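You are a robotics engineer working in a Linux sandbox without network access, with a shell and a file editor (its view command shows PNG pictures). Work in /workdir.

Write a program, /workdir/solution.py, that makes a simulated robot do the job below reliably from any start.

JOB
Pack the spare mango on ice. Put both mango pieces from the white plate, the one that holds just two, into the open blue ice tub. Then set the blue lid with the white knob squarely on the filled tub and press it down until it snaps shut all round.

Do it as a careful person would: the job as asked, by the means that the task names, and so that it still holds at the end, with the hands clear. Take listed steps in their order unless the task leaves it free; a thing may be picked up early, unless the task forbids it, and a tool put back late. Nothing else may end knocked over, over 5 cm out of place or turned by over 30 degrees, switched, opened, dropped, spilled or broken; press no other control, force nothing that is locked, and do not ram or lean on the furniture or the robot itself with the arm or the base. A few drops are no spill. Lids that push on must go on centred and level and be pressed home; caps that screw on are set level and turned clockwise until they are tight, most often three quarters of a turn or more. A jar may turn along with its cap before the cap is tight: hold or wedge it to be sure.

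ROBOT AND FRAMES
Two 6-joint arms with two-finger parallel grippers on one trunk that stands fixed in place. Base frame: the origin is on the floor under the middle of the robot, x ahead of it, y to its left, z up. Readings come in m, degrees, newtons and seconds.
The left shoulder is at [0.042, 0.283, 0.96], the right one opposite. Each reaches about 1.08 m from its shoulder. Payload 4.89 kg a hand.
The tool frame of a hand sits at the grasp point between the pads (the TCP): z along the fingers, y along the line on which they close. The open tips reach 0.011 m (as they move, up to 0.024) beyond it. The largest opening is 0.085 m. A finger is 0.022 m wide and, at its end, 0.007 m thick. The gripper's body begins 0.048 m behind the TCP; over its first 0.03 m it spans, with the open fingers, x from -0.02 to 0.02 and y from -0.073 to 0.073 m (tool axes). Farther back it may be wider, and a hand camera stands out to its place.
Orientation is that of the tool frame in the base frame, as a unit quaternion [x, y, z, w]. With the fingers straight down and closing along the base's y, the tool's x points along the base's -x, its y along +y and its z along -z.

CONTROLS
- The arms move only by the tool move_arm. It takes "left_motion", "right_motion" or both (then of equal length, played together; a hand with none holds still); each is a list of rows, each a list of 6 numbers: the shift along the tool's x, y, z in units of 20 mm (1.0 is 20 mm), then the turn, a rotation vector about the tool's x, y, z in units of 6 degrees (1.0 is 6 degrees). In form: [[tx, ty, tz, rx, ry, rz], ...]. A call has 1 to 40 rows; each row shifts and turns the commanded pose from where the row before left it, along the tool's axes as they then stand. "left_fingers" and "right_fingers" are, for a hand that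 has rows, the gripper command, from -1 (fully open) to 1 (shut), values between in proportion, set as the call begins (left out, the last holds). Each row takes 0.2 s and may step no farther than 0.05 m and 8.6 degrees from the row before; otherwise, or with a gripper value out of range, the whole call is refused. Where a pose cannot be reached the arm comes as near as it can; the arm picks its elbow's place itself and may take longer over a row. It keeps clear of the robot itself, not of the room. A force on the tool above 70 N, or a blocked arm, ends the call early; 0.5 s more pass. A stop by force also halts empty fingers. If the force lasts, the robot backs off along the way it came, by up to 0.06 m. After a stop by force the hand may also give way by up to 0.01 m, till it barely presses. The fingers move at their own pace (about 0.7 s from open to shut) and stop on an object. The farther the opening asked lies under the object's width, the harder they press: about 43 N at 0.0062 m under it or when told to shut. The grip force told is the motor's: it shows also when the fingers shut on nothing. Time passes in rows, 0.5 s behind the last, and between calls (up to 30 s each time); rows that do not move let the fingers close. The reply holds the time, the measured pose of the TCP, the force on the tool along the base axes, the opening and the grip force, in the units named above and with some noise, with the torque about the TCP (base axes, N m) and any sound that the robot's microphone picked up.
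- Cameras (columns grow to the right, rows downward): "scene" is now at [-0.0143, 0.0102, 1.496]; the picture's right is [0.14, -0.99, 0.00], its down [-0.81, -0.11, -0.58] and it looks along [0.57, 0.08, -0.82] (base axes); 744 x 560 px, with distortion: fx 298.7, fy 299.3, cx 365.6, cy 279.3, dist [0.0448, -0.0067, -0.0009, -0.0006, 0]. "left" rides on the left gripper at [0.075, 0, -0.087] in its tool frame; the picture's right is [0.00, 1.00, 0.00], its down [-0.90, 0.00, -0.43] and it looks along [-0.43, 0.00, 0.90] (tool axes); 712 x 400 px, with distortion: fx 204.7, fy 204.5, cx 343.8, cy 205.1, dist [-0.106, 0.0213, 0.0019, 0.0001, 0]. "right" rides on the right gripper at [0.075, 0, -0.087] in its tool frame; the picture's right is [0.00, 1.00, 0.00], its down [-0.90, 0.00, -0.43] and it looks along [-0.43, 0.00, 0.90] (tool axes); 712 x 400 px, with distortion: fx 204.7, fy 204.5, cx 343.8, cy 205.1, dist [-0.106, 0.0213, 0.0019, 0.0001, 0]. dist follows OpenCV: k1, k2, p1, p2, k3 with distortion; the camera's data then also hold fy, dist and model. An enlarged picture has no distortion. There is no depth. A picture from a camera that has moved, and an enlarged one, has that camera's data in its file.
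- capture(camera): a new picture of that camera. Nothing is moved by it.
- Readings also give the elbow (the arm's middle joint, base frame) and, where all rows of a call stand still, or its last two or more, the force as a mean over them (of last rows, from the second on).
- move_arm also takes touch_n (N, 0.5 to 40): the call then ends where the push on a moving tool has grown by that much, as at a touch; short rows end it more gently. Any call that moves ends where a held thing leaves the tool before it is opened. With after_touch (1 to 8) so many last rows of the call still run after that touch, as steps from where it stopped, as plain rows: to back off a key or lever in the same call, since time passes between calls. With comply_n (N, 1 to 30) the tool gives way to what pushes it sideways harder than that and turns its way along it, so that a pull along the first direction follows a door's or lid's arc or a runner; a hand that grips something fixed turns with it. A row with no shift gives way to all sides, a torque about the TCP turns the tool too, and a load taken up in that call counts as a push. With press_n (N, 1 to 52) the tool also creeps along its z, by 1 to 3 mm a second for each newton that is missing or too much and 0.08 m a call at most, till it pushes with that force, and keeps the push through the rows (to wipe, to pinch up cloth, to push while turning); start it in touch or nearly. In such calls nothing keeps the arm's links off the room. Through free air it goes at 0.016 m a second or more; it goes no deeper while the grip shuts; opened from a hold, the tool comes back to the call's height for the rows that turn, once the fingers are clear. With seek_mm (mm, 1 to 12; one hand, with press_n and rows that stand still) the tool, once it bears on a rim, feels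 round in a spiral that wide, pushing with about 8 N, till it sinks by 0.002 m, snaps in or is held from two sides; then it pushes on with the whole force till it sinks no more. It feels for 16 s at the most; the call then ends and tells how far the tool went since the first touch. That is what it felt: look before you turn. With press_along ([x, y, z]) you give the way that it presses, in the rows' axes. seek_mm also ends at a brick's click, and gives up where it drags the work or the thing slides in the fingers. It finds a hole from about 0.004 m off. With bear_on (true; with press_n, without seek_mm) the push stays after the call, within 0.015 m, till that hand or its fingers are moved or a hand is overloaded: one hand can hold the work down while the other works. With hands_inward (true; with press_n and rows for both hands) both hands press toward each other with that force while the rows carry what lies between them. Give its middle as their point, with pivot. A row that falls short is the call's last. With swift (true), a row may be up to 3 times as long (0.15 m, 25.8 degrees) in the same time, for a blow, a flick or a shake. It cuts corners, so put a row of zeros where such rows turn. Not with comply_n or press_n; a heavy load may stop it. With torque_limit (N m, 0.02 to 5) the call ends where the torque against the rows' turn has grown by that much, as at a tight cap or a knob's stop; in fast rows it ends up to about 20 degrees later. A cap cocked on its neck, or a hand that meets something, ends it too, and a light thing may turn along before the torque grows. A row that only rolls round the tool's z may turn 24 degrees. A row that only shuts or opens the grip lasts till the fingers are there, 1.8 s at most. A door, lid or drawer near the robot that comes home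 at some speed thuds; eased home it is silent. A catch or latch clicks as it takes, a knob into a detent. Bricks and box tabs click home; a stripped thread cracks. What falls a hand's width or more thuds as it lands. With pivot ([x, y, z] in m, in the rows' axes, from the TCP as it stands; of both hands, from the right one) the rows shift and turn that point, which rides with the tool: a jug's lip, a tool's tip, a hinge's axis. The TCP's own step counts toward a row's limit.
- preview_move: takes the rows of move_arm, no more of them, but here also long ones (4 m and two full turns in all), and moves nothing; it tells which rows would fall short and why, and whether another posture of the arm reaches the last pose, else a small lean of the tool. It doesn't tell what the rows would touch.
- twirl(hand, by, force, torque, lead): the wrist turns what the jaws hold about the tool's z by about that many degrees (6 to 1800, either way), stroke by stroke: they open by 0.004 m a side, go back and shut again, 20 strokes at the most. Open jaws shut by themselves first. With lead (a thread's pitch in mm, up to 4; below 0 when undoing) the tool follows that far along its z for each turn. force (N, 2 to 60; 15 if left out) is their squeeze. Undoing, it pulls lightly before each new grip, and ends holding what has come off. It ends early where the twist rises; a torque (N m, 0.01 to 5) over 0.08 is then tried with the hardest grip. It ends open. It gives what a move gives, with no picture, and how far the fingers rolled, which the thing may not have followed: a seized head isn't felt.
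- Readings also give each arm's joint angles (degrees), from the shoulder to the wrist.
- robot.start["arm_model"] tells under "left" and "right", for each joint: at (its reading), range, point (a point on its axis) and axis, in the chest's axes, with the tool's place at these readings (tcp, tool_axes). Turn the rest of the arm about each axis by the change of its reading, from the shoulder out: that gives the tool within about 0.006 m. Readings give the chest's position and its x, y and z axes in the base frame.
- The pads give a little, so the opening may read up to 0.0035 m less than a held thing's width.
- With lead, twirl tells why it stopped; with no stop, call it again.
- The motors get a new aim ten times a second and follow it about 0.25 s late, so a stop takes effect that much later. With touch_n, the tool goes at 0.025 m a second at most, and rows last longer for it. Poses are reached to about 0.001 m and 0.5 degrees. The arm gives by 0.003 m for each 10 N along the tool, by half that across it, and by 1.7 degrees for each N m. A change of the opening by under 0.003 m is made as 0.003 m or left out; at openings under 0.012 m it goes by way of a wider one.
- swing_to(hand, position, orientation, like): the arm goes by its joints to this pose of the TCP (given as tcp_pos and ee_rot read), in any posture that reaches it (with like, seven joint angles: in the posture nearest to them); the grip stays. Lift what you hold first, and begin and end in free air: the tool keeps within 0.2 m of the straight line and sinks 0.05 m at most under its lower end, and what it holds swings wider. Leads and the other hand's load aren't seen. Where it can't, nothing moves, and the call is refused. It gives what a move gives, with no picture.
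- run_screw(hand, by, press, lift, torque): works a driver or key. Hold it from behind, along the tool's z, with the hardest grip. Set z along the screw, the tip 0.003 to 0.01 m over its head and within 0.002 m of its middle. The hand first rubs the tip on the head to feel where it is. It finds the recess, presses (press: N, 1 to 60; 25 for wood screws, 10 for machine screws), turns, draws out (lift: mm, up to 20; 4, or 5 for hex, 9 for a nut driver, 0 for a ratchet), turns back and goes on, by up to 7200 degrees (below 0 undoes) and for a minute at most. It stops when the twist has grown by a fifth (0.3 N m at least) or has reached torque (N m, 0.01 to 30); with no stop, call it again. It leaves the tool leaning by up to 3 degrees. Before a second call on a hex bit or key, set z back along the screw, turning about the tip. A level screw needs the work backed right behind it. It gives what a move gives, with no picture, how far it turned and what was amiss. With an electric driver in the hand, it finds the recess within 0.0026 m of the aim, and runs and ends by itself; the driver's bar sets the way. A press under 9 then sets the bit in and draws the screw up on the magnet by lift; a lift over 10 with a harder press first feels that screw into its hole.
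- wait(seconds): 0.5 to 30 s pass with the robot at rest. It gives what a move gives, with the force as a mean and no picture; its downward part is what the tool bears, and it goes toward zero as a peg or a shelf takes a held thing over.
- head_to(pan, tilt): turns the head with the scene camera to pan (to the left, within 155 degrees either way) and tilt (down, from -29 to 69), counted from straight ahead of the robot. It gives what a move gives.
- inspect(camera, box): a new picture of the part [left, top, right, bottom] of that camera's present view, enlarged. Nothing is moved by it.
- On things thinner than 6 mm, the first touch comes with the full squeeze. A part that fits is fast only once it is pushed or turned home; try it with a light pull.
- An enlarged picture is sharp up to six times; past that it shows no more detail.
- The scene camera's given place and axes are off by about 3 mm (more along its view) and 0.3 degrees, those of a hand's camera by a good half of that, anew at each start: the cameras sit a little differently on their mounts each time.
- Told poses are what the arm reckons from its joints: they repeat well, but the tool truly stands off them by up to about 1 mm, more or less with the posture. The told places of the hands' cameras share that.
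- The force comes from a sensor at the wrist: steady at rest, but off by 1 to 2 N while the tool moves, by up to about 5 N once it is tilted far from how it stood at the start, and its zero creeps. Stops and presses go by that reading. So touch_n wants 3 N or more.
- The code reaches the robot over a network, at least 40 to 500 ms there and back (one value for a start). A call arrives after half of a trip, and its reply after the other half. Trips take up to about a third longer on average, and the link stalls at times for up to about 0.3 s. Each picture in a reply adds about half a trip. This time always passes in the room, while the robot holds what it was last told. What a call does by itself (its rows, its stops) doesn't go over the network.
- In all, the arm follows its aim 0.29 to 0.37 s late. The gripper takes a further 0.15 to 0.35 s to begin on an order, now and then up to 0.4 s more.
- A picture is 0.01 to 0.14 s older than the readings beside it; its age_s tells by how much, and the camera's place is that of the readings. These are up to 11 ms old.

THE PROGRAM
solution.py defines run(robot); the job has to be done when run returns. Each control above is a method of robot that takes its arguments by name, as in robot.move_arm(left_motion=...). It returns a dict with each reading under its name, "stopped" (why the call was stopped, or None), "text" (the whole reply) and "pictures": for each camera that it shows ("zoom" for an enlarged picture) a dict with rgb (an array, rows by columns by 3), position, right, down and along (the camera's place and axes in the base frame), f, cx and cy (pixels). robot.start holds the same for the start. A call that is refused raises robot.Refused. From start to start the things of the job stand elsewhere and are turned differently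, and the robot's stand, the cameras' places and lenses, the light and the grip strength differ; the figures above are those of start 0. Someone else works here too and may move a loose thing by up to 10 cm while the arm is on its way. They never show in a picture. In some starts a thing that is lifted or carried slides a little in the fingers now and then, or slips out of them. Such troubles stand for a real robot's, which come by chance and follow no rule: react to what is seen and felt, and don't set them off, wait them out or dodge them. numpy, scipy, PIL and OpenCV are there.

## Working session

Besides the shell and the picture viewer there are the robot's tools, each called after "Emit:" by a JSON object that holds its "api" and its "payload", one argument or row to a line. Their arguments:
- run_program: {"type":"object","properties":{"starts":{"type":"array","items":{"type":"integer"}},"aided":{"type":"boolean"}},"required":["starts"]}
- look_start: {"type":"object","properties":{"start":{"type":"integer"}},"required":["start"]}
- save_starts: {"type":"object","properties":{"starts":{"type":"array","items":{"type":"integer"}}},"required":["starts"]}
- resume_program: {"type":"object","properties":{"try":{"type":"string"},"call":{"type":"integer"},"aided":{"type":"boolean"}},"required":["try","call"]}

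Start 0 reads:
clock: 0.0
left_tcp_pos: [0.5136, 0.2246, 1.1656]
left_ee_rot: [0.0, 1.0, 0.0, 0.0]
left_ft_force: [0.0, 0.0, 0.0]
left_torque: [0.0, 0.0, 0.0]
left_grip_width: 0.0853
left_grip_force: 0.0
left_joint angles: [7.5, -2.2, 0.0, 88.8, 86.6, 90.0, 7.5]
left_elbow: [0.0431, 0.4149, 1.385]
right_tcp_pos: [0.496, -0.261, 1.2337]
right_ee_rot: [0.0, 1.0, 0.0, 0.0]
right_ft_force: [0.0, 0.0, 0.0]
right_torque: [0.0, 0.0, 0.0]
right_grip_width: 0.0853
right_grip_force: 0.1
right_joint angles: [3.3, -4.9, 0.0, 81.3, 76.4, 90.0, 3.3]
right_elbow: [0.0232, -0.4149, 1.3829]
chest position: [-0.0002, -0.0001, 0.9601]
chest axes: [[1.0, -0.0002, 0.0], [0.0002, 1.0, 0.0], [0.0, 0.0, 1.0]]
head pan, tilt: [8.1, 54.6]
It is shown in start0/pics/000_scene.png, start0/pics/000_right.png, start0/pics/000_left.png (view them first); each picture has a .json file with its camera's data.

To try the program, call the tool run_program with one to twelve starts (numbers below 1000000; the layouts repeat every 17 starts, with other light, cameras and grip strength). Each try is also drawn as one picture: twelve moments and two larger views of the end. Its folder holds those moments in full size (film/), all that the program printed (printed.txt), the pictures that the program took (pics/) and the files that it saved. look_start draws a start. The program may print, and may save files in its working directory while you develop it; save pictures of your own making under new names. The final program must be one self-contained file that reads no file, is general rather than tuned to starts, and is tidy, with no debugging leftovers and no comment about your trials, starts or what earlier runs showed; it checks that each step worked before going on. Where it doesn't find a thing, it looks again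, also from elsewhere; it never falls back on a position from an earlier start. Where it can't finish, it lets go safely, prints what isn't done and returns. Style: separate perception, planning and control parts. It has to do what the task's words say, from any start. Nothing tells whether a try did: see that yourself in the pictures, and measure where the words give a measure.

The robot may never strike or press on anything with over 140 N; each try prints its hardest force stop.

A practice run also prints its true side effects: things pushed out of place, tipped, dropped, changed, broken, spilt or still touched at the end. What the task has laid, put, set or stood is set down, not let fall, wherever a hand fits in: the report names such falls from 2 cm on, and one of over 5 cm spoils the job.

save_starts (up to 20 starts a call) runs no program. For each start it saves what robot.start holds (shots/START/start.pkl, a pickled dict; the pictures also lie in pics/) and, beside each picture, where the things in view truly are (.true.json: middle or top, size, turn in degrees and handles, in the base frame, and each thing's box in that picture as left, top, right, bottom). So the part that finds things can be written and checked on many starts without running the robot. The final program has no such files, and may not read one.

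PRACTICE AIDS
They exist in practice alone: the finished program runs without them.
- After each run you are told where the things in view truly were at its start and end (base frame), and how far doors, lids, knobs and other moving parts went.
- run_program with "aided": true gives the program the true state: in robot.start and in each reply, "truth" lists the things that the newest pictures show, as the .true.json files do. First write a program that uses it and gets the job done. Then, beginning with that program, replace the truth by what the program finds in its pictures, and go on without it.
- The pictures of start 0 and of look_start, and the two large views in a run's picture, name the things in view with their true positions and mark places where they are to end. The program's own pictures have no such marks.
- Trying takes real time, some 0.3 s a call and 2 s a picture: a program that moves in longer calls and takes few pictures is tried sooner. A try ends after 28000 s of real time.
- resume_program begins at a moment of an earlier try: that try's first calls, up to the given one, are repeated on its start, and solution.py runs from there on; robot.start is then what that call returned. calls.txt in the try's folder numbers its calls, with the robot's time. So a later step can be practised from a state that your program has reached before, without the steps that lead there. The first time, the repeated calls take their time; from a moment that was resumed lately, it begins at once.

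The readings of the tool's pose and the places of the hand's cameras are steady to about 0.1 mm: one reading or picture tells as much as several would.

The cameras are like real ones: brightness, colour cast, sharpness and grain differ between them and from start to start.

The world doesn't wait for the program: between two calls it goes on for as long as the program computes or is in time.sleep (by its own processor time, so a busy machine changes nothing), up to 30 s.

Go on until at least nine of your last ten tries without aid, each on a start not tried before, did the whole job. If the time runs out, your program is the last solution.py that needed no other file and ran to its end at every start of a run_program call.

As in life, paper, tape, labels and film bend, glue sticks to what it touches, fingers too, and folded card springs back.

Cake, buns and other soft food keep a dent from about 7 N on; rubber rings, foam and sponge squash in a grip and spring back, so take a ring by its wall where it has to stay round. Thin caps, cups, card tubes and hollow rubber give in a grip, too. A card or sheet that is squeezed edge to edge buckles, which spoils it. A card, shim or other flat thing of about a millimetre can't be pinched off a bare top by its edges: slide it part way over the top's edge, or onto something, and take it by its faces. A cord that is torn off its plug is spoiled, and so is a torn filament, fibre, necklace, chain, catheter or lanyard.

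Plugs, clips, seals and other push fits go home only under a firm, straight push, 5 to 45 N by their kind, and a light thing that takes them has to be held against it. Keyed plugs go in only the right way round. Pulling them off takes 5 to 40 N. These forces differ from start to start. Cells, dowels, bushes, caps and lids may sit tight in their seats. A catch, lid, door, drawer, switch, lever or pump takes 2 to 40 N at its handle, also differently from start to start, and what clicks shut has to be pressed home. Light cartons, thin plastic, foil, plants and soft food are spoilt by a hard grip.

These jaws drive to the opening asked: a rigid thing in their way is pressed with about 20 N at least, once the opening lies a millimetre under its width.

```bash
cd /workdir; ls -laR . | head -50; cat start0/pics/*.json; nproc; python3 -c "import cv2, scipy, numpy; print(cv2.__version__, scipy.__version__, numpy.__version__)"
```

```text
.:
total 16
drwxr-xr-x  4 agent agent 4096 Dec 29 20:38 .
drwxr-xr-x 22 root  root  4096 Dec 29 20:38 ..
drwxr-xr-x  2 agent agent 4096 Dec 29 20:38 pics
drwxr-xr-x  3 agent agent 4096 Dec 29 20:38 start0

./pics:
total 8
drwxr-xr-x 2 agent agent 4096 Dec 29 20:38 .
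drwxr-xr-x 4 agent agent 4096 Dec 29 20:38 ..

./start0:
total 12
drwxr-xr-x 3 agent agent 4096 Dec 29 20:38 .
drwxr-xr-x 4 agent agent 4096 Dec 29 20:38 ..
drwxr-xr-x 2 agent agent 4096 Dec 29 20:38 pics

./start0/pics:
total 1336
drwxr-xr-x 2 agent agent   4096 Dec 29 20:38 .
drwxr-xr-x 3 agent agent   4096 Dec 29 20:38 ..
-rw-r--r-- 1 agent agent    273 Jan  1  1970 000_left.json
-rw-r--r-- 1 agent agent 396695 Jan  1  1970 000_left.png
-rw-r--r-- 1 agent agent    274 Jan  1  1970 000_right.json
-rw-r--r-- 1 agent agent 371073 Jan  1  1970 000_right.png
-rw-r--r-- 1 agent agent    277 Jan  1  1970 000_scene.json
-rw-r--r-- 1 agent agent 573757 Jan  1  1970 000_scene.png
{"position": [0.4385, 0.2246, 1.2522], "right": [-0.0001, 1.0, 0.0004], "down": [0.9031, -0.0001, 0.4295], "along": [0.4295, 0.0004, -0.9031], "f": 204.7, "cx": 343.8, "cy": 205.1, "fy": 204.5, "dist": [-0.106, 0.0213, 0.0019, 0.0001, 0], "model": "radial", "age_s": 0.034}{"position": [0.4214, -0.2615, 1.3215], "right": [-0.0001, 1.0, 0.0006], "down": [0.9026, -0.0002, 0.4306], "along": [0.4306, 0.0005, -0.9026], "f": 204.7, "cx": 343.8, "cy": 205.1, "fy": 204.5, "dist": [-0.106, 0.0213, 0.0019, 0.0001, 0], "model": "radial", "age_s": 0.037}{"position": [-0.0143, 0.0102, 1.496], "right": [0.1399, -0.9902, 0.0], "down": [-0.8075, -0.1141, -0.5787], "along": [0.573, 0.0809, -0.8156], "f": 298.7, "cx": 365.6, "cy": 279.3, "fy": 299.3, "dist": [0.0448, -0.0067, -0.0009, -0.0006, 0], "model": "radial", "age_s": 0.039}2
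4.12.0 1.16.1 2.3.5
```

View /workdir/start0/pics/000_scene.png

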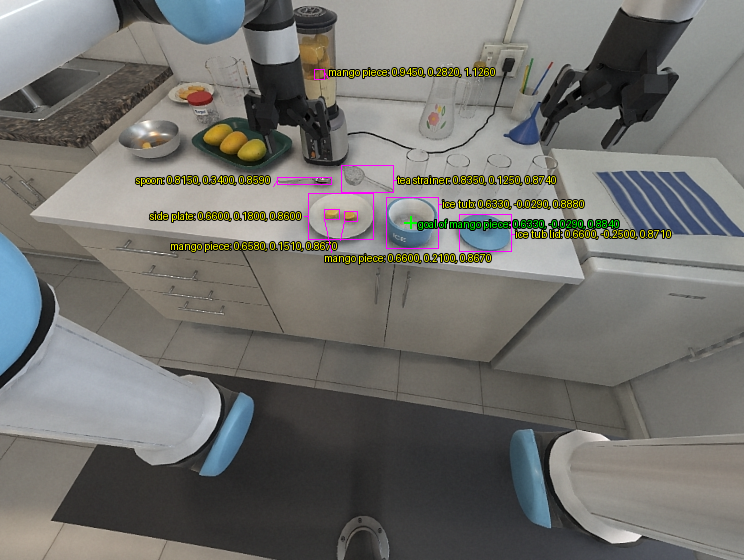

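View /workdir/start0/pics/000_right.png

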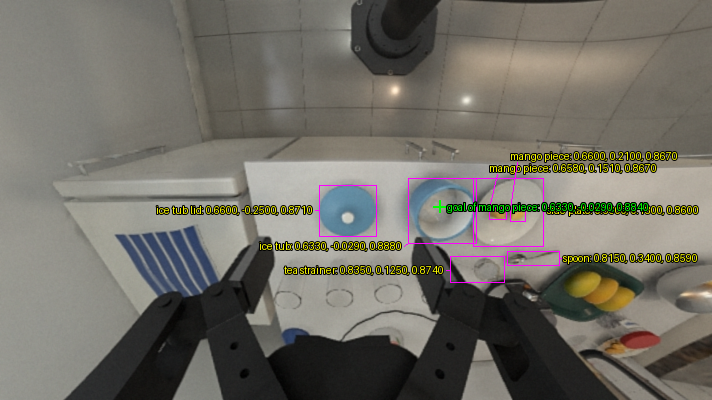

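View /workdir/start0/pics/000_left.png

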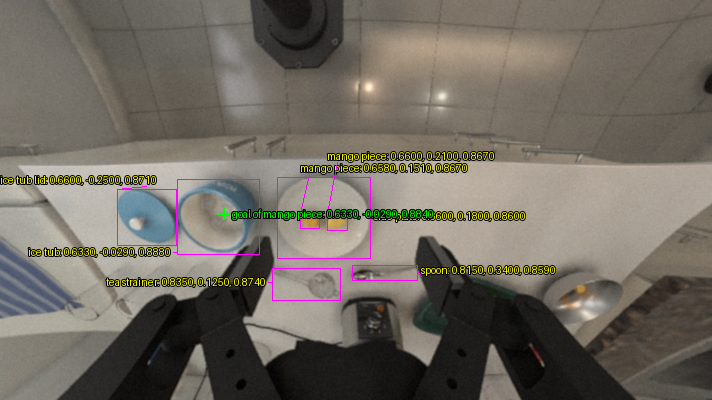

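Emit:
{"api": "save_starts", "payload": {
  "starts": [0,1,2,3,4,5,6,7,8,9,10,11,12,13,14,15,16]
}}

```text
shots/0: start.pkl, pics/000_scene.true.json, pics/000_right.true.json, pics/000_left.true.json
shots/1: start.pkl, pics/000_scene.true.json, pics/000_right.true.json, pics/000_left.true.json
shots/2: start.pkl, pics/000_scene.true.json, pics/000_right.true.json, pics/000_left.true.json
shots/3: start.pkl, pics/000_scene.true.json, pics/000_right.true.json, pics/000_left.true.json
shots/4: start.pkl, pics/000_scene.true.json, pics/000_right.true.json, pics/000_left.true.json
shots/5: start.pkl, pics/000_scene.true.json, pics/000_right.true.json, pics/000_left.true.json
shots/6: start.pkl, pics/000_scene.true.json, pics/000_right.true.json, pics/000_left.true.json
shots/7: start.pkl, pics/000_scene.true.json, pics/000_right.true.json, pics/000_left.true.json
shots/8: start.pkl, pics/000_scene.true.json, pics/000_right.true.json, pics/000_left.true.json
shots/9: start.pkl, pics/000_scene.true.json, pics/000_right.true.json, pics/000_left.true.json
shots/10: start.pkl, pics/000_scene.true.json, pics/000_right.true.json, pics/000_left.true.json
shots/11: start.pkl, pics/000_scene.true.json, pics/000_right.true.json, pics/000_left.true.json
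shots/12: start.pkl, pics/000_scene.true.json, pics/000_right.true.json, pics/000_left.true.json
shots/13: start.pkl, pics/000_scene.true.json, pics/000_right.true.json, pics/000_left.true.json
shots/14: start.pkl, pics/000_scene.true.json, pics/000_right.true.json, pics/000_left.true.json
shots/15: start.pkl, pics/000_scene.true.json, pics/000_right.true.json, pics/000_left.true.json
shots/16: start.pkl, pics/000_scene.true.json, pics/000_right.true.json, pics/000_left.true.json
```

```bash
cd /workdir; ls shots/0 shots/0/pics; cat shots/0/pics/000_scene.true.json; python3 -c "
import pickle
d=pickle.load(open('shots/0/start.pkl','rb'))
for k,v in d.items():
    if k=='pictures':
        for c,p in v.items():
            print(c,{a:(b if a!='rgb' else b.shape) for a,b in p.items()})
    else: print(k,repr(v))
"
```

```text
shots/0:
pics
start.pkl

shots/0/pics:
000_left.json
000_left.png
000_left.true.json
000_right.json
000_right.png
000_right.true.json
000_scene.json
000_scene.png
000_scene.true.json
{"time_s": 0.0, "things": [{"name": "mango piece", "centre": [0.658, 0.151, 0.867], "size": [0.042, 0.03, 0.022], "yaw": -91.0, "tilt": 13, "foot_top_z": [0.85, 0.883], "box": [344, 211, 357, 221]}, {"name": "ice tub", "centre": [0.633, -0.029, 0.888], "size": [0.144, 0.14, 0.076], "yaw": -113.0, "tilt": 0, "foot_top_z": [0.85, 0.926], "box": [386, 197, 438, 248]}, {"name": "mango piece", "centre": [0.66, 0.21, 0.867], "size": [0.042, 0.03, 0.022], "yaw": -90.0, "tilt": 2, "foot_top_z": [0.855, 0.879], "box": [324, 209, 339, 219]}, {"name": "side plate", "centre": [0.66, 0.18, 0.86], "size": [0.2, 0.197, 0.02], "yaw": -90.0, "tilt": 0, "foot_top_z": [0.85, 0.87], "box": [308, 193, 373, 239]}, {"name": "ice tub lid", "centre": [0.66, -0.25, 0.871], "size": [0.146, 0.146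, 0.042], "yaw": -90.0, "tilt": 0, "foot_top_z": [0.85, 0.892], "handles": [[0.66, -0.25, 0.884]], "box": [459, 214, 511, 251]}, {"name": "mango piece", "centre": [0.945, 0.282, 1.126], "size": [0.03, 0.019, 0.013], "yaw": -67.0, "tilt": 99, "foot_top_z": [1.111, 1.14], "box": [314, 69, 324, 79]}, {"name": "spoon", "centre": [0.815, 0.34, 0.859], "size": [0.189, 0.039, 0.018], "yaw": -84.0, "tilt": 0, "foot_top_z": [0.85, 0.868], "handles": [[0.812, 0.366, 0.858]], "box": [277, 177, 331, 184]}, {"name": "tea strainer", "centre": [0.835, 0.125, 0.874], "size": [0.184, 0.065, 0.047], "yaw": 78.0, "tilt": 0, "foot_top_z": [0.85, 0.897], "handles": [[0.827, 0.086, 0.864]], "box": [341, 165, 393, 192]}]}stopped None
text 'clock: 0.0\nleft_tcp_pos: [0.5136, 0.2246, 1.1656]\nleft_ee_rot: [0.0, 1.0, 0.0, 0.0]\nleft_ft_force: [0.0, 0.0, 0.0]\nleft_torque: [0.0, 0.0, 0.0]\nleft_grip_width: 0.0853\nleft_grip_force: 0.0\nleft_joint angles: [7.5, -2.2, 0.0, 88.8, 86.6, 90.0, 7.5]\nleft_elbow: [0.0431, 0.4149, 1.385]\nright_tcp_pos: [0.496, -0.261, 1.2337]\nright_ee_rot: [0.0, 1.0, 0.0, 0.0]\nright_ft_force: [0.0, 0.0, 0.0]\nright_torque: [0.0, 0.0, 0.0]\nright_grip_width: 0.0853\nright_grip_force: 0.1\nright_joint angles: [3.3, -4.9, 0.0, 81.3, 76.4, 90.0, 3.3]\nright_elbow: [0.0232, -0.4149, 1.3829]\nchest position: [-0.0002, -0.0001, 0.9601]\nchest axes: [[1.0, -0.0002, 0.0], [0.0002, 1.0, 0.0], [0.0, 0.0, 1.0]]\nhead pan, tilt: [8.1, 54.6]'
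clock 0.0
left_tcp_pos [0.5136, 0.2246, 1.1656]
left_ee_rot [0.0, 1.0, 0.0, 0.0]
left_ft_force [0.0, 0.0, 0.0]
left_torque [0.0, 0.0, 0.0]
left_grip_width 0.0853
left_grip_force 0.0
left_joint angles [7.5, -2.2, 0.0, 88.8, 86.6, 90.0, 7.5]
left_elbow [0.0431, 0.4149, 1.385]
right_tcp_pos [0.496, -0.261, 1.2337]
right_ee_rot [0.0, 1.0, 0.0, 0.0]
right_ft_force [0.0, 0.0, 0.0]
right_torque [0.0, 0.0, 0.0]
right_grip_width 0.0853
right_grip_force 0.1
right_joint angles [3.3, -4.9, 0.0, 81.3, 76.4, 90.0, 3.3]
right_elbow [0.0232, -0.4149, 1.3829]
chest position [-0.0002, -0.0001, 0.9601]
chest axes [[1.0, -0.0002, 0.0], [0.0002, 1.0, 0.0], [0.0, 0.0, 1.0]]
head pan, tilt [8.1, 54.6]
scene {'position': array([-0.0143,  0.0102,  1.496 ]), 'right': array([ 0.1399, -0.9902,  0.    ]), 'down': array([-0.8075, -0.1141, -0.5787]), 'along': array([ 0.573 ,  0.0809, -0.8156]), 'f': 298.7, 'cx': 365.6, 'cy': 279.3, 'fy': 299.3, 'dist': array([ 0.0448, -0.0067, -0.0009, -0.0006,  0.    ]), 'model': 'radial', 'age_s': 0.039, 'rgb': (560, 744, 3)}
right {'position': array([ 0.4214, -0.2615,  1.3215]), 'right': array([-1.e-04,  1.e+00,  6.e-04]), 'down': array([ 9.026e-01, -2.000e-04,  4.306e-01]), 'along': array([ 4.306e-01,  5.000e-04, -9.026e-01]), 'f': 204.7, 'cx': 343.8, 'cy': 205.1, 'fy': 204.5, 'dist': array([-1.06e-01,  2.13e-02,  1.90e-03,  1.00e-04,  0.00e+00]), 'model': 'radial', 'age_s': 0.037, 'rgb': (400, 712, 3)}
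left {'position': array([0.4385, 0.2246, 1.2522]), 'right': array([-1.e-04,  1.e+00,  4.e-04]), 'down': array([ 9.031e-01, -1.000e-04,  4.295e-01]), 'along': array([ 4.295e-01,  4.000e-04, -9.031e-01]), 'f': 204.7, 'cx': 343.8, 'cy': 205.1, 'fy': 204.5, 'dist': array([-1.06e-01,  2.13e-02,  1.90e-03,  1.00e-04,  0.00e+00]), 'model': 'radial', 'age_s': 0.034, 'rgb': (400, 712, 3)}
arm_model {'left': {'at': [7.53, -2.17, 0.0, 88.82, 86.65, 89.98, 7.51], 'range': [[-170.0, 170.0], [-95.0, 112.0], [0.0, 0.0], [2.0, 164.0], [-66.0, 273.0], [-170.0, 170.0], [-175.0, 175.0]], 'point': [[0.06, 0.42, 0.0], [0.0419, 0.2832, 0.0], [0.0419, 0.2832, 0.0], [0.0432, 0.4152, 0.4247], [0.4311, 0.3639, 0.4476], [0.4145, 0.238, 0.4476], [0.5136, 0.2248, 0.3475]], 'axis': [[0.0, 0.0, -1.0], [0.1311, 0.9914, 0.0], [0.0, 0.0, 0.0], [0.1311, 0.9914, 0.0], [-0.1311, -0.9914, 0.0], [0.9914, -0.1311, -0.0002], [0.0002, 0.0003, 1.0]], 'slides': [False, False, False, False, False, False, False], 'tcp': [0.5136, 0.2248, 0.2055], 'tool_axes': [[-1.0, 0.0003, 0.0002], [0.0003, 1.0, -0.0003], [-0.0002, -0.0003, -1.0]]}, 'right': {'at': [3.27, -4.94, 0.0, 81.33, 76.43, 90.01, 3.29], 'range': [[-170.0, 170.0], [-95.0, 112.0], [0.0, 0.0], [2.0, 164.0], [-66.0, 273.0], [-170.0, 170.0], [-175.0, 175.0]], 'point': [[0.06, -0.42, 0.0], [0.0521, -0.2822, 0.0], [0.0521, -0.2822, 0.0], [0.0231, -0.4151, 0.4234], [0.4034, -0.3933, 0.5157], [0.3962, -0.2666, 0.5157], [0.4961, -0.2609, 0.4157]], 'axis': [[0.0, 0.0, 1.0], [-0.0571, 0.9984, 0.0], [0.0, 0.0, 0.0], [-0.0571, 0.9984, 0.0], [0.0571, -0.9984, 0.0], [-0.9984, -0.0571, -0.0007], [0.0007, -0.0001, -1.0]], 'slides': [False, False, False, False, False, False, False], 'tcp': [0.4962, -0.2609, 0.2737], 'tool_axes': [[-1.0, 0.0003, -0.0007], [0.0003, 1.0, -0.0001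], [0.0007, -0.0001, -1.0]]}}
```

```bash
cd /workdir; cat > summ.py <<'E'
import json,pickle,sys,glob
for s in sorted(int(x.split('/')[1]) for x in glob.glob('shots/*')):
    d=pickle.load(open(f'shots/{s}/start.pkl','rb'))
    T={}
    for c in ['scene','left','right']:
        for t in json.load(open(f'shots/{s}/pics/000_{c}.true.json'))['things']:
            T[(t['name'],tuple(t['centre']))]=t
    print('---',s,d['left_tcp_pos'],d['right_tcp_pos'],d['head pan, tilt'],d['chest position'],d['pictures']['scene']['position'],d['pictures']['scene']['f'],d['pictures']['left']['f'],d['pictures']['scene']['rgb'].shape,d['pictures']['left']['rgb'].shape)
    for k in sorted(T):
        t=T[k];print('   ',t['name'],t['centre'],t['size'],t['yaw'],t['tilt'],t['foot_top_z'],t.get('handles',''))
E
python3 summ.py
python3 -c "
from PIL import Image
for k,ss in enumerate([range(0,6),range(6,12),range(12,17)]):
    W=Image.new('RGB',(744*3,560*2))
    for i,s in enumerate(ss):
        W.paste(Image.open(f'shots/{s}/pics/000_scene.png'),(744*(i%3),560*(i//3)))
    W.save(f'pics/m{k}.png')
"
```

```text
--- 0 [0.5136, 0.2246, 1.1656] [0.496, -0.261, 1.2337] [8.1, 54.6] [-0.0002, -0.0001, 0.9601] [-0.0143  0.0102  1.496 ] 298.7 204.7 (560, 744, 3) (400, 712, 3)
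    ice tub [0.633, -0.029, 0.888] [0.144, 0.14, 0.076] -113.0 0 [0.85, 0.926] 
    ice tub lid [0.66, -0.25, 0.871] [0.146, 0.146, 0.042] -90.0 0 [0.85, 0.892] [[0.66, -0.25, 0.884]]
    mango piece [0.658, 0.151, 0.867] [0.042, 0.03, 0.022] -91.0 13 [0.85, 0.883] 
    mango piece [0.66, 0.21, 0.867] [0.042, 0.03, 0.022] -90.0 2 [0.855, 0.879] 
    mango piece [0.945, 0.282, 1.126] [0.03, 0.019, 0.013] -67.0 99 [1.111, 1.14] 
    side plate [0.66, 0.18, 0.86] [0.2, 0.197, 0.02] -90.0 0 [0.85, 0.87] 
    spoon [0.815, 0.34, 0.859] [0.189, 0.039, 0.018] -84.0 0 [0.85, 0.868] [[0.812, 0.366, 0.858]]
    tea strainer [0.835, 0.125, 0.874] [0.184, 0.065, 0.047] 78.0 0 [0.85, 0.897] [[0.827, 0.086, 0.864]]
--- 1 [0.4579, 0.1202, 1.1913] [0.5685, -0.3381, 1.1621] [-2.8, 46.3] [-0.0, 0.0001, 0.96] [-0.0058 -0.0039  1.5072] 339.1 204.7 (560, 744, 3) (400, 712, 3)
    drinking glass [0.825, -0.2, 0.912] [0.068, 0.066, 0.125] -70.0 0 [0.85, 0.975] 
    drinking glass [0.84, -0.32, 0.912] [0.068, 0.066, 0.125] -50.0 0 [0.85, 0.975] 
    drinking glass [0.85, -0.45, 0.912] [0.068, 0.066, 0.125] -30.0 0 [0.85, 0.975] 
    ice tub [0.613, -0.058, 0.888] [0.144, 0.14, 0.076] -2.0 0 [0.85, 0.926] 
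    ice tub lid [0.66, -0.3, 0.871] [0.146, 0.146, 0.042] -90.0 0 [0.85, 0.892] [[0.66, -0.3, 0.884]]
    mango piece [0.658, 0.101, 0.867] [0.042, 0.03, 0.022] -91.0 13 [0.85, 0.883] 
    mango piece [0.66, 0.16, 0.867] [0.042, 0.03, 0.022] -90.0 2 [0.855, 0.879] 
    side plate [0.66, 0.13, 0.86] [0.2, 0.197, 0.02] -90.0 0 [0.85, 0.87] 
--- 2 [0.3755, 0.0963, 1.2439] [0.5068, -0.3501, 1.2247] [-16.7, 34.2] [-0.0, 0.0001, 0.9599] [-1.3000e-03 -2.5500e-02  1.5251e+00] 271.2 204.7 (560, 744, 3) (400, 712, 3)
    drinking glass [0.79, -0.32, 0.912] [0.068, 0.066, 0.125] -50.0 0 [0.85, 0.975] 
    ice tub [0.631, -0.13, 0.888] [0.144, 0.14, 0.076] 174.0 0 [0.85, 0.926] 
    ice tub lid [0.61, -0.3, 0.871] [0.146, 0.146, 0.042] -90.0 0 [0.85, 0.892] [[0.61, -0.3, 0.884]]
    mango piece [0.608, 0.102, 0.867] [0.042, 0.03, 0.022] -91.0 13 [0.85, 0.883] 
    mango piece [0.61, 0.16, 0.867] [0.042, 0.03, 0.022] -90.0 2 [0.855, 0.879] 
--- 3 [0.4529, 0.1392, 1.2022] [0.4883, -0.2766, 1.205] [-10.5, 46.5] [-0.0, 0.0001, 0.96] [-0.0072 -0.0146  1.507 ] 372.1 204.7 (560, 744, 3) (400, 712, 3)
    drinking glass [0.775, -0.15, 0.912] [0.068, 0.066, 0.125] -70.0 0 [0.85, 0.975] 
    drinking glass [0.79, -0.27, 0.912] [0.068, 0.066, 0.125] -50.0 0 [0.85, 0.975] 
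    ice cube [0.634, -0.099, 0.87] [0.023, 0.023, 0.022] -57.0 0 [0.859, 0.881] 
    ice tub [0.613, -0.067, 0.888] [0.144, 0.14, 0.076] 159.0 0 [0.85, 0.926] 
    ice tub lid [0.61, -0.25, 0.871] [0.146, 0.146, 0.042] -90.0 0 [0.85, 0.892] [[0.61, -0.25, 0.884]]
    mango piece [0.608, 0.151, 0.867] [0.042, 0.03, 0.022] -91.0 13 [0.85, 0.883] 
    mango piece [0.61, 0.21, 0.867] [0.042, 0.03, 0.022] -90.0 2 [0.855, 0.879] 
    side plate [0.61, 0.18, 0.86] [0.2, 0.197, 0.02] -90.0 0 [0.85, 0.87] 
--- 4 [0.4453, 0.1622, 1.2088] [0.5246, -0.198, 1.207] [4.1, 43.3] [-0.0, 0.0001, 0.96] [-0.0036  0.006   1.5114] 339.3 204.7 (560, 744, 3) (400, 712, 3)
    drinking glass [0.775, -0.15, 0.912] [0.068, 0.066, 0.125] -70.0 0 [0.85, 0.975] 
    drinking glass [0.785, -0.03, 0.912] [0.068, 0.066, 0.125] -90.0 0 [0.85, 0.975] 
    drinking glass [0.79, -0.27, 0.912] [0.068, 0.066, 0.125] -50.0 0 [0.85, 0.975] 
    ice tub [0.633, -0.024, 0.888] [0.144, 0.14, 0.076] -104.0 0 [0.85, 0.926] 
    ice tub lid [0.61, -0.25, 0.871] [0.146, 0.146, 0.042] -90.0 0 [0.85, 0.892] [[0.61, -0.25, 0.884]]
    mango piece [0.608, 0.151, 0.867] [0.042, 0.03, 0.022] -91.0 13 [0.85, 0.883] 
    mango piece [0.61, 0.21, 0.867] [0.042, 0.03, 0.022] -90.0 2 [0.855, 0.879] 
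    side plate [0.61, 0.18, 0.86] [0.2, 0.197, 0.02] -90.0 0 [0.85, 0.87] 
--- 5 [0.3816, 0.0719, 1.2424] [0.4753, -0.2976, 1.1835] [-1.4, 41.3] [-0.0001, -0.0002, 0.9598] [-0.0019 -0.0021  1.5144] 334.8 204.7 (560, 744, 3) (400, 712, 3)
    drinking glass [0.725, -0.2, 0.912] [0.068, 0.066, 0.125] -70.0 0 [0.85, 0.975] 
    drinking glass [0.735, -0.08, 0.912] [0.068, 0.066, 0.125] -90.0 0 [0.85, 0.975] 
    drinking glass [0.74, -0.32, 0.912] [0.068, 0.066, 0.125] -50.0 0 [0.85, 0.975] 
    drinking glass [0.75, -0.45, 0.912] [0.068, 0.066, 0.125] -30.0 0 [0.85, 0.975] 
    ice tub [0.512, -0.117, 0.888] [0.144, 0.14, 0.076] 118.0 0 [0.85, 0.926] 
    ice tub lid [0.56, -0.3, 0.871] [0.146, 0.146, 0.042] -90.0 0 [0.85, 0.892] [[0.56, -0.3, 0.884]]
    mango piece [0.558, 0.102, 0.867] [0.042, 0.03, 0.022] -91.0 13 [0.85, 0.883] 
    mango piece [0.56, 0.16, 0.867] [0.042, 0.03, 0.022] -90.0 2 [0.855, 0.879] 
    side plate [0.56, 0.13, 0.86] [0.2, 0.197, 0.02] -90.0 0 [0.85, 0.87] 
--- 6 [0.5547, 0.3285, 1.1423] [0.5316, -0.1779, 1.1881] [-1.2, 36.2] [0.0001, -0.0003, 0.9599] [ 1.3000e-03 -1.9000e-03  1.5221e+00] 347.4 204.7 (560, 744, 3) (400, 712, 3)
    blender jar [0.927, 0.37, 1.116] [0.176, 0.124, 0.232] 123.0 0 [1.0, 1.232] [[0.883, 0.438, 1.15]]Traceback (most recent call last):
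  File "/workdir/summ.py", line 10, in <module>
    t=T[k];print('   ',t['name'],t['centre'],t['size'],t['yaw'],t['tilt'],t['foot_top_z'],t.get('handles',''))
                                             ~^^^^^^^^
KeyError: 'size'
```

```bash
cd /workdir; sed -i "s/t\['size'\],t\['yaw'\],t\['tilt'\],t\['foot_top_z'\]/t.get('size'),t.get('yaw'),t.get('tilt'),t.get('foot_top_z')/" summ.py; python3 summ.py | sed -n '/--- 6/,$p'
```

```text
--- 6 [0.5547, 0.3285, 1.1423] [0.5316, -0.1779, 1.1881] [-1.2, 36.2] [0.0001, -0.0003, 0.9599] [ 1.3000e-03 -1.9000e-03  1.5221e+00] 347.4 204.7 (560, 744, 3) (400, 712, 3)
    blender jar [0.927, 0.37, 1.116] [0.176, 0.124, 0.232] 123.0 0 [1.0, 1.232] [[0.883, 0.438, 1.15]]
    blender speed dial [0.845, 0.35, 0.936] None None None None [[0.834, 0.35, 0.936]]
    drinking glass [0.775, -0.1, 0.912] [0.068, 0.066, 0.125] -70.0 0 [0.85, 0.975] 
    drinking glass [0.79, -0.22, 0.912] [0.068, 0.066, 0.125] -50.0 0 [0.85, 0.975] 
    ice tub [0.6, 0.033, 0.888] [0.144, 0.14, 0.076] 94.0 0 [0.85, 0.926] 
    ice tub lid [0.61, -0.2, 0.871] [0.146, 0.146, 0.042] -90.0 0 [0.85, 0.892] [[0.61, -0.2, 0.884]]
    mango piece [0.608, 0.201, 0.867] [0.042, 0.03, 0.022] -91.0 13 [0.85, 0.883] 
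    mango piece [0.61, 0.26, 0.867] [0.042, 0.03, 0.022] -90.0 2 [0.855, 0.879] 
    mango piece [0.895, 0.332, 1.126] [0.03, 0.019, 0.013] -67.0 99 [1.111, 1.14] 
    mango piece [0.907, 0.36, 1.17] [0.084, 0.048, 0.033] -100.0 98 [1.143, 1.196] 
    mango piece [0.918, 0.341, 1.109] [0.073, 0.043, 0.032] 113.0 6 [1.089, 1.128] 
    mango piece [0.947, 0.331, 1.14] [0.078, 0.046, 0.032] -165.0 17 [1.116, 1.164] 
    pulse button [0.853, 0.369, 0.902] None None None None [[0.85, 0.369, 0.902]]
    side plate [0.61, 0.23, 0.86] [0.2, 0.197, 0.02] -90.0 0 [0.85, 0.87] 
    spoon [0.765, 0.39, 0.859] [0.189, 0.039, 0.018] -84.0 0 [0.85, 0.868] [[0.762, 0.416, 0.858]]
    tea strainer [0.785, 0.175, 0.874] [0.184, 0.065, 0.047] 78.0 0 [0.85, 0.897] [[0.777, 0.136, 0.864]]
--- 7 [0.4493, 0.151, 1.2189] [0.4422, -0.1717, 1.2186] [4.8, 47.6] [0.0, 0.0, 0.96] [-0.0071  0.0066  1.5054] 317.4 204.7 (560, 744, 3) (400, 712, 3)
    ice tub [0.577, -0.043, 0.888] [0.144, 0.14, 0.076] 129.0 0 [0.85, 0.926] 
    ice tub lid [0.61, -0.25, 0.871] [0.146, 0.146, 0.042] -90.0 0 [0.85, 0.892] [[0.61, -0.25, 0.884]]
    mango piece [0.608, 0.152, 0.867] [0.042, 0.03, 0.022] -91.0 13 [0.85, 0.883] 
    mango piece [0.61, 0.21, 0.867] [0.042, 0.03, 0.022] -90.0 2 [0.855, 0.879] 
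    side plate [0.61, 0.18, 0.86] [0.2, 0.197, 0.02] -90.0 0 [0.85, 0.87] 
--- 8 [0.4496, 0.1503, 1.2407] [0.5101, -0.2309, 1.188] [-11.4, 56.8] [-0.0, -0.0001, 0.96] [-0.0171 -0.0139  1.4934] 280.4 204.7 (560, 744, 3) (400, 712, 3)
    drinking glass [0.775, -0.15, 0.912] [0.068, 0.066, 0.125] -70.0 0 [0.85, 0.975] 
    drinking glass [0.785, -0.03, 0.912] [0.068, 0.066, 0.125] -90.0 0 [0.85, 0.975] 
    drinking glass [0.79, -0.27, 0.912] [0.068, 0.066, 0.125] -50.0 0 [0.85, 0.975] 
    drinking glass [0.8, -0.4, 0.912] [0.068, 0.066, 0.125] -30.0 0 [0.85, 0.975] 
    ice tub [0.546, -0.054, 0.888] [0.144, 0.14, 0.076] -24.0 0 [0.85, 0.926] 
    ice tub lid [0.61, -0.25, 0.871] [0.146, 0.146, 0.042] -90.0 0 [0.85, 0.892] [[0.61, -0.25, 0.884]]
    mango piece [0.608, 0.151, 0.867] [0.042, 0.03, 0.022] -91.0 13 [0.85, 0.883] 
    mango piece [0.61, 0.21, 0.867] [0.042, 0.03, 0.022] -90.0 2 [0.855, 0.879] 
    side plate [0.61, 0.18, 0.86] [0.2, 0.197, 0.02] -90.0 0 [0.85, 0.87] 
--- 9 [0.4634, 0.1024, 1.1601] [0.5073, -0.3066, 1.2377] [-8.5, 51.3] [-0.0001, 0.0001, 0.96] [-0.0111 -0.0112  1.5004] 328.9 204.7 (560, 744, 3) (400, 712, 3)
    drinking glass [0.775, -0.2, 0.912] [0.068, 0.066, 0.125] -70.0 0 [0.85, 0.975] 
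    drinking glass [0.79, -0.32, 0.912] [0.068, 0.066, 0.125] -50.0 0 [0.85, 0.975] 
    ice cube [0.61, -0.098, 0.87] [0.023, 0.023, 0.022] 37.0 0 [0.859, 0.881] 
    ice tub [0.58, -0.121, 0.888] [0.144, 0.14, 0.076] -107.0 0 [0.85, 0.926] 
    ice tub lid [0.61, -0.3, 0.871] [0.146, 0.146, 0.042] -90.0 0 [0.85, 0.892] [[0.61, -0.3, 0.884]]
    mango piece [0.608, 0.101, 0.867] [0.042, 0.03, 0.022] -91.0 13 [0.85, 0.883] 
    mango piece [0.61, 0.16, 0.867] [0.042, 0.03, 0.022] -90.0 2 [0.855, 0.879] 
    side plate [0.61, 0.13, 0.86] [0.2, 0.197, 0.02] -90.0 0 [0.85, 0.87] 
    tea strainer [0.785, 0.075, 0.874] [0.184, 0.065, 0.047] 78.0 0 [0.85, 0.897] [[0.777, 0.036, 0.864]]
--- 10 [0.5505, 0.224, 1.1913] [0.5088, -0.2346, 1.1674] [5.6, 36.1] [-0.0, 0.0001, 0.96] [1.0000e-03 8.5000e-03 1.5223e+00] 351.1 204.7 (560, 744, 3) (400, 712, 3)
    blender lid [0.94, 0.3, 1.234] [0.14, 0.14, 0.032] 123.0 0 [1.218, 1.249] 
    blender speed dial [0.845, 0.3, 0.936] None None None None [[0.834, 0.3, 0.936]]
    clear filler cap [0.94, 0.3, 1.243] [0.064, 0.064, 0.019] 123.0 0 [1.233, 1.252] 
    drinking glass [0.775, -0.15, 0.912] [0.068, 0.066, 0.125] -70.0 0 [0.85, 0.975] 
    drinking glass [0.79, -0.27, 0.912] [0.068, 0.066, 0.125] -50.0 0 [0.85, 0.975] 
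    ice tub [0.629, -0.034, 0.888] [0.144, 0.14, 0.076] 103.0 0 [0.85, 0.926] 
    ice tub lid [0.61, -0.25, 0.871] [0.146, 0.146, 0.042] -90.0 0 [0.85, 0.892] [[0.61, -0.25, 0.884]]
    mango piece [0.608, 0.151, 0.867] [0.042, 0.03, 0.022] -91.0 13 [0.85, 0.883] 
    mango piece [0.61, 0.21, 0.867] [0.042, 0.03, 0.022] -90.0 2 [0.855, 0.879] 
    mango piece [0.895, 0.282, 1.126] [0.03, 0.019, 0.013] -67.0 99 [1.111, 1.14] 
    mango piece [0.907, 0.31, 1.17] [0.084, 0.048, 0.033] -100.0 98 [1.143, 1.196] 
    mango piece [0.918, 0.291, 1.109] [0.073, 0.043, 0.032] 113.0 6 [1.089, 1.128] 
    mango piece [0.947, 0.281, 1.14] [0.078, 0.046, 0.032] -165.0 17 [1.116, 1.164] 
    side plate [0.61, 0.18, 0.86] [0.2, 0.197, 0.02] -90.0 0 [0.85, 0.87] 
    spoon [0.765, 0.34, 0.859] [0.189, 0.039, 0.018] -84.0 0 [0.85, 0.868] [[0.762, 0.366, 0.858]]
    tea strainer [0.785, 0.125, 0.874] [0.184, 0.065, 0.047] 78.0 0 [0.85, 0.897] [[0.777, 0.086, 0.864]]
--- 11 [0.4456, 0.1612, 1.2433] [0.5349, -0.2584, 1.1923] [-13.1, 40.1] [-0.0, -0.0001, 0.9598] [-0.0033 -0.0193  1.5162] 282.0 204.7 (560, 744, 3) (400, 712, 3)
    drinking glass [0.825, -0.2, 0.912] [0.068, 0.066, 0.125] -70.0 0 [0.85, 0.975] 
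    drinking glass [0.84, -0.32, 0.912] [0.068, 0.066, 0.125] -50.0 0 [0.85, 0.975] 
    ice tub [0.64, -0.061, 0.888] [0.144, 0.14, 0.076] 2.0 0 [0.85, 0.926] 
    ice tub lid [0.66, -0.3, 0.871] [0.146, 0.146, 0.042] -90.0 0 [0.85, 0.892] [[0.66, -0.3, 0.884]]
    mango piece [0.658, 0.101, 0.867] [0.042, 0.03, 0.022] -91.0 13 [0.85, 0.883] 
    mango piece [0.66, 0.16, 0.867] [0.042, 0.03, 0.022] -90.0 2 [0.855, 0.879] 
    side plate [0.66, 0.13, 0.86] [0.2, 0.197, 0.02] -90.0 0 [0.85, 0.87] 
--- 12 [0.4475, 0.1574, 1.228] [0.5093, -0.2346, 1.2257] [-16.3, 44.2] [0.0001, 0.0, 0.9599] [-0.0073 -0.023   1.5101] 277.6 204.7 (560, 744, 3) (400, 712, 3)
    drinking glass [0.725, -0.2, 0.912] [0.068, 0.066, 0.125] -70.0 0 [0.85, 0.975] 
    drinking glass [0.735, -0.08, 0.912] [0.068, 0.066, 0.125] -90.0 0 [0.85, 0.975] 
    drinking glass [0.74, -0.32, 0.912] [0.068, 0.066, 0.125] -50.0 0 [0.85, 0.975] 
    ice tub [0.532, -0.093, 0.888] [0.144, 0.14, 0.076] -112.0 0 [0.85, 0.926] 
    ice tub lid [0.56, -0.3, 0.871] [0.146, 0.146, 0.042] -90.0 0 [0.85, 0.892] [[0.56, -0.3, 0.884]]
    mango piece [0.558, 0.102, 0.867] [0.042, 0.03, 0.022] -91.0 13 [0.85, 0.883] 
    mango piece [0.56, 0.16, 0.867] [0.042, 0.03, 0.022] -90.0 2 [0.855, 0.879] 
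    mango piece [0.845, 0.233, 1.126] [0.03, 0.019, 0.013] -67.0 99 [1.111, 1.14] 
    mango piece [0.857, 0.26, 1.17] [0.084, 0.048, 0.033] -100.0 98 [1.143, 1.196] 
    mango piece [0.868, 0.241, 1.109] [0.073, 0.043, 0.032] 113.0 6 [1.089, 1.128] 
    side plate [0.56, 0.13, 0.86] [0.2, 0.197, 0.02] -90.0 0 [0.85, 0.87] 
--- 13 [0.4608, 0.1118, 1.183] [0.5653, -0.2773, 1.1844] [4.7, 38.1] [0.0001, -0.0001, 0.9601] [-0.      0.0071  1.5192] 297.4 204.7 (560, 744, 3) (400, 712, 3)
    drinking glass [0.825, -0.2, 0.912] [0.068, 0.066, 0.125] -70.0 0 [0.85, 0.975] 
    drinking glass [0.835, -0.08, 0.912] [0.068, 0.066, 0.125] -90.0 0 [0.85, 0.975] 
    drinking glass [0.84, -0.32, 0.912] [0.068, 0.066, 0.125] -50.0 0 [0.85, 0.975] 
    drinking glass [0.85, -0.45, 0.912] [0.068, 0.066, 0.125] -30.0 0 [0.85, 0.975] 
    ice tub [0.594, -0.087, 0.888] [0.144, 0.14, 0.076] 18.0 0 [0.85, 0.926] 
    ice tub lid [0.66, -0.3, 0.871] [0.146, 0.146, 0.042] -90.0 0 [0.85, 0.892] [[0.66, -0.3, 0.884]]
    mango piece [0.658, 0.101, 0.867] [0.042, 0.03, 0.022] -91.0 13 [0.85, 0.883] 
    mango piece [0.66, 0.16, 0.867] [0.042, 0.03, 0.022] -90.0 2 [0.855, 0.879] 
    side plate [0.66, 0.13, 0.86] [0.2, 0.197, 0.02] -90.0 0 [0.85, 0.87] 
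--- 14 [0.4908, 0.2709, 1.2456] [0.5254, -0.1953, 1.1552] [3.3, 59.0] [0.0002, -0.0001, 0.96] [-0.0183  0.0039  1.4907] 336.5 204.7 (560, 744, 3) (400, 712, 3)
    drinking glass [0.725, -0.1, 0.912] [0.068, 0.066, 0.125] -70.0 0 [0.85, 0.975] 
    drinking glass [0.735, 0.02, 0.912] [0.068, 0.066, 0.125] -90.0 0 [0.85, 0.975] 
    drinking glass [0.74, -0.22, 0.912] [0.068, 0.066, 0.125] -50.0 0 [0.85, 0.975] 
    drinking glass [0.75, -0.35, 0.912] [0.068, 0.066, 0.125] -30.0 0 [0.85, 0.975] 
    ice cube [0.52, 0.054, 0.87] [0.023, 0.023, 0.022] 71.0 0 [0.859, 0.881] 
    ice tub [0.508, 0.018, 0.888] [0.144, 0.14, 0.076] -145.0 0 [0.85, 0.926] 
    ice tub lid [0.56, -0.2, 0.871] [0.146, 0.146, 0.042] -90.0 0 [0.85, 0.892] [[0.56, -0.2, 0.884]]
    mango piece [0.558, 0.201, 0.867] [0.042, 0.03, 0.022] -91.0 13 [0.85, 0.883] 
    mango piece [0.56, 0.26, 0.867] [0.042, 0.03, 0.022] -90.0 2 [0.855, 0.879] 
    mango piece [0.845, 0.332, 1.126] [0.03, 0.019, 0.013] -67.0 99 [1.111, 1.14] 
    mango piece [0.857, 0.36, 1.17] [0.084, 0.048, 0.033] -100.0 98 [1.143, 1.196] 
    mango piece [0.868, 0.341, 1.109] [0.073, 0.043, 0.032] 113.0 6 [1.089, 1.128] 
    mango piece [0.882, 0.354, 1.156] [0.028, 0.019, 0.013] -106.0 53 [1.14, 1.172] 
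    mango piece [0.886, 0.344, 1.164] [0.028, 0.019, 0.013] 124.0 112 [1.146, 1.181] 
    mango piece [0.897, 0.331, 1.14] [0.078, 0.046, 0.032] -165.0 17 [1.116, 1.164] 
    side plate [0.56, 0.23, 0.86] [0.2, 0.197, 0.02] -90.0 0 [0.85, 0.87] 
--- 15 [0.4491, 0.1516, 1.2013] [0.4483, -0.1553, 1.2314] [-13.6, 52.4] [0.0, -0.0, 0.9599] [-0.0134 -0.0176  1.4989] 352.2 204.7 (560, 744, 3) (400, 712, 3)
    ice tub [0.577, -0.05, 0.888] [0.144, 0.14, 0.076] -92.0 0 [0.85, 0.926] 
    ice tub lid [0.61, -0.25, 0.871] [0.146, 0.146, 0.042] -90.0 0 [0.85, 0.892] [[0.61, -0.25, 0.884]]
    mango piece [0.608, 0.151, 0.867] [0.042, 0.03, 0.022] -91.0 13 [0.85, 0.883] 
    mango piece [0.61, 0.21, 0.867] [0.042, 0.03, 0.022] -90.0 2 [0.855, 0.879] 
    side plate [0.61, 0.18, 0.86] [0.2, 0.197, 0.02] -90.0 0 [0.85, 0.87] 
--- 16 [0.5362, 0.163, 1.1483] [0.5864, -0.2369, 1.1685] [0.8, 42.6] [0.0002, 0.0002, 0.96] [-2.8000e-03  1.2000e-03  1.5125e+00] 380.8 204.7 (560, 744, 3) (400, 712, 3)
    blender speed dial [0.795, 0.3, 0.936] None None None None [[0.784, 0.3, 0.936]]
    drinking glass [0.725, -0.15, 0.912] [0.068, 0.066, 0.125] -70.0 0 [0.85, 0.975] 
    drinking glass [0.74, -0.27, 0.912] [0.068, 0.066, 0.125] -50.0 0 [0.85, 0.975] 
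    drinking glass [0.75, -0.4, 0.912] [0.068, 0.066, 0.125] -30.0 0 [0.85, 0.975] 
    ice cube [0.598, -0.095, 0.87] [0.023, 0.023, 0.022] -58.0 0 [0.859, 0.881] 
    ice tub [0.578, -0.063, 0.888] [0.144, 0.14, 0.076] 86.0 0 [0.85, 0.926] 
    ice tub lid [0.56, -0.25, 0.871] [0.146, 0.146, 0.042] -90.0 0 [0.85, 0.892] [[0.56, -0.25, 0.884]]
    mango piece [0.558, 0.151, 0.867] [0.042, 0.03, 0.022] -91.0 13 [0.85, 0.883] 
    mango piece [0.56, 0.21, 0.867] [0.042, 0.03, 0.022] -90.0 2 [0.855, 0.879] 
    mango piece [0.845, 0.282, 1.126] [0.03, 0.019, 0.013] -67.0 99 [1.111, 1.14] 
    mango piece [0.857, 0.31, 1.17] [0.084, 0.048, 0.033] -100.0 98 [1.143, 1.196] 
    mango piece [0.868, 0.291, 1.109] [0.073, 0.043, 0.032] 113.0 6 [1.089, 1.128] 
    mango piece [0.881, 0.304, 1.156] [0.028, 0.019, 0.013] -106.0 53 [1.14, 1.172] 
    side plate [0.56, 0.18, 0.86] [0.2, 0.197, 0.02] -90.0 0 [0.85, 0.87] 
    spoon [0.715, 0.34, 0.859] [0.189, 0.039, 0.018] -84.0 0 [0.85, 0.868] [[0.712, 0.366, 0.858]]
    tea strainer [0.735, 0.125, 0.874] [0.184, 0.065, 0.047] 78.0 0 [0.85, 0.897] [[0.727, 0.086, 0.864]]
```

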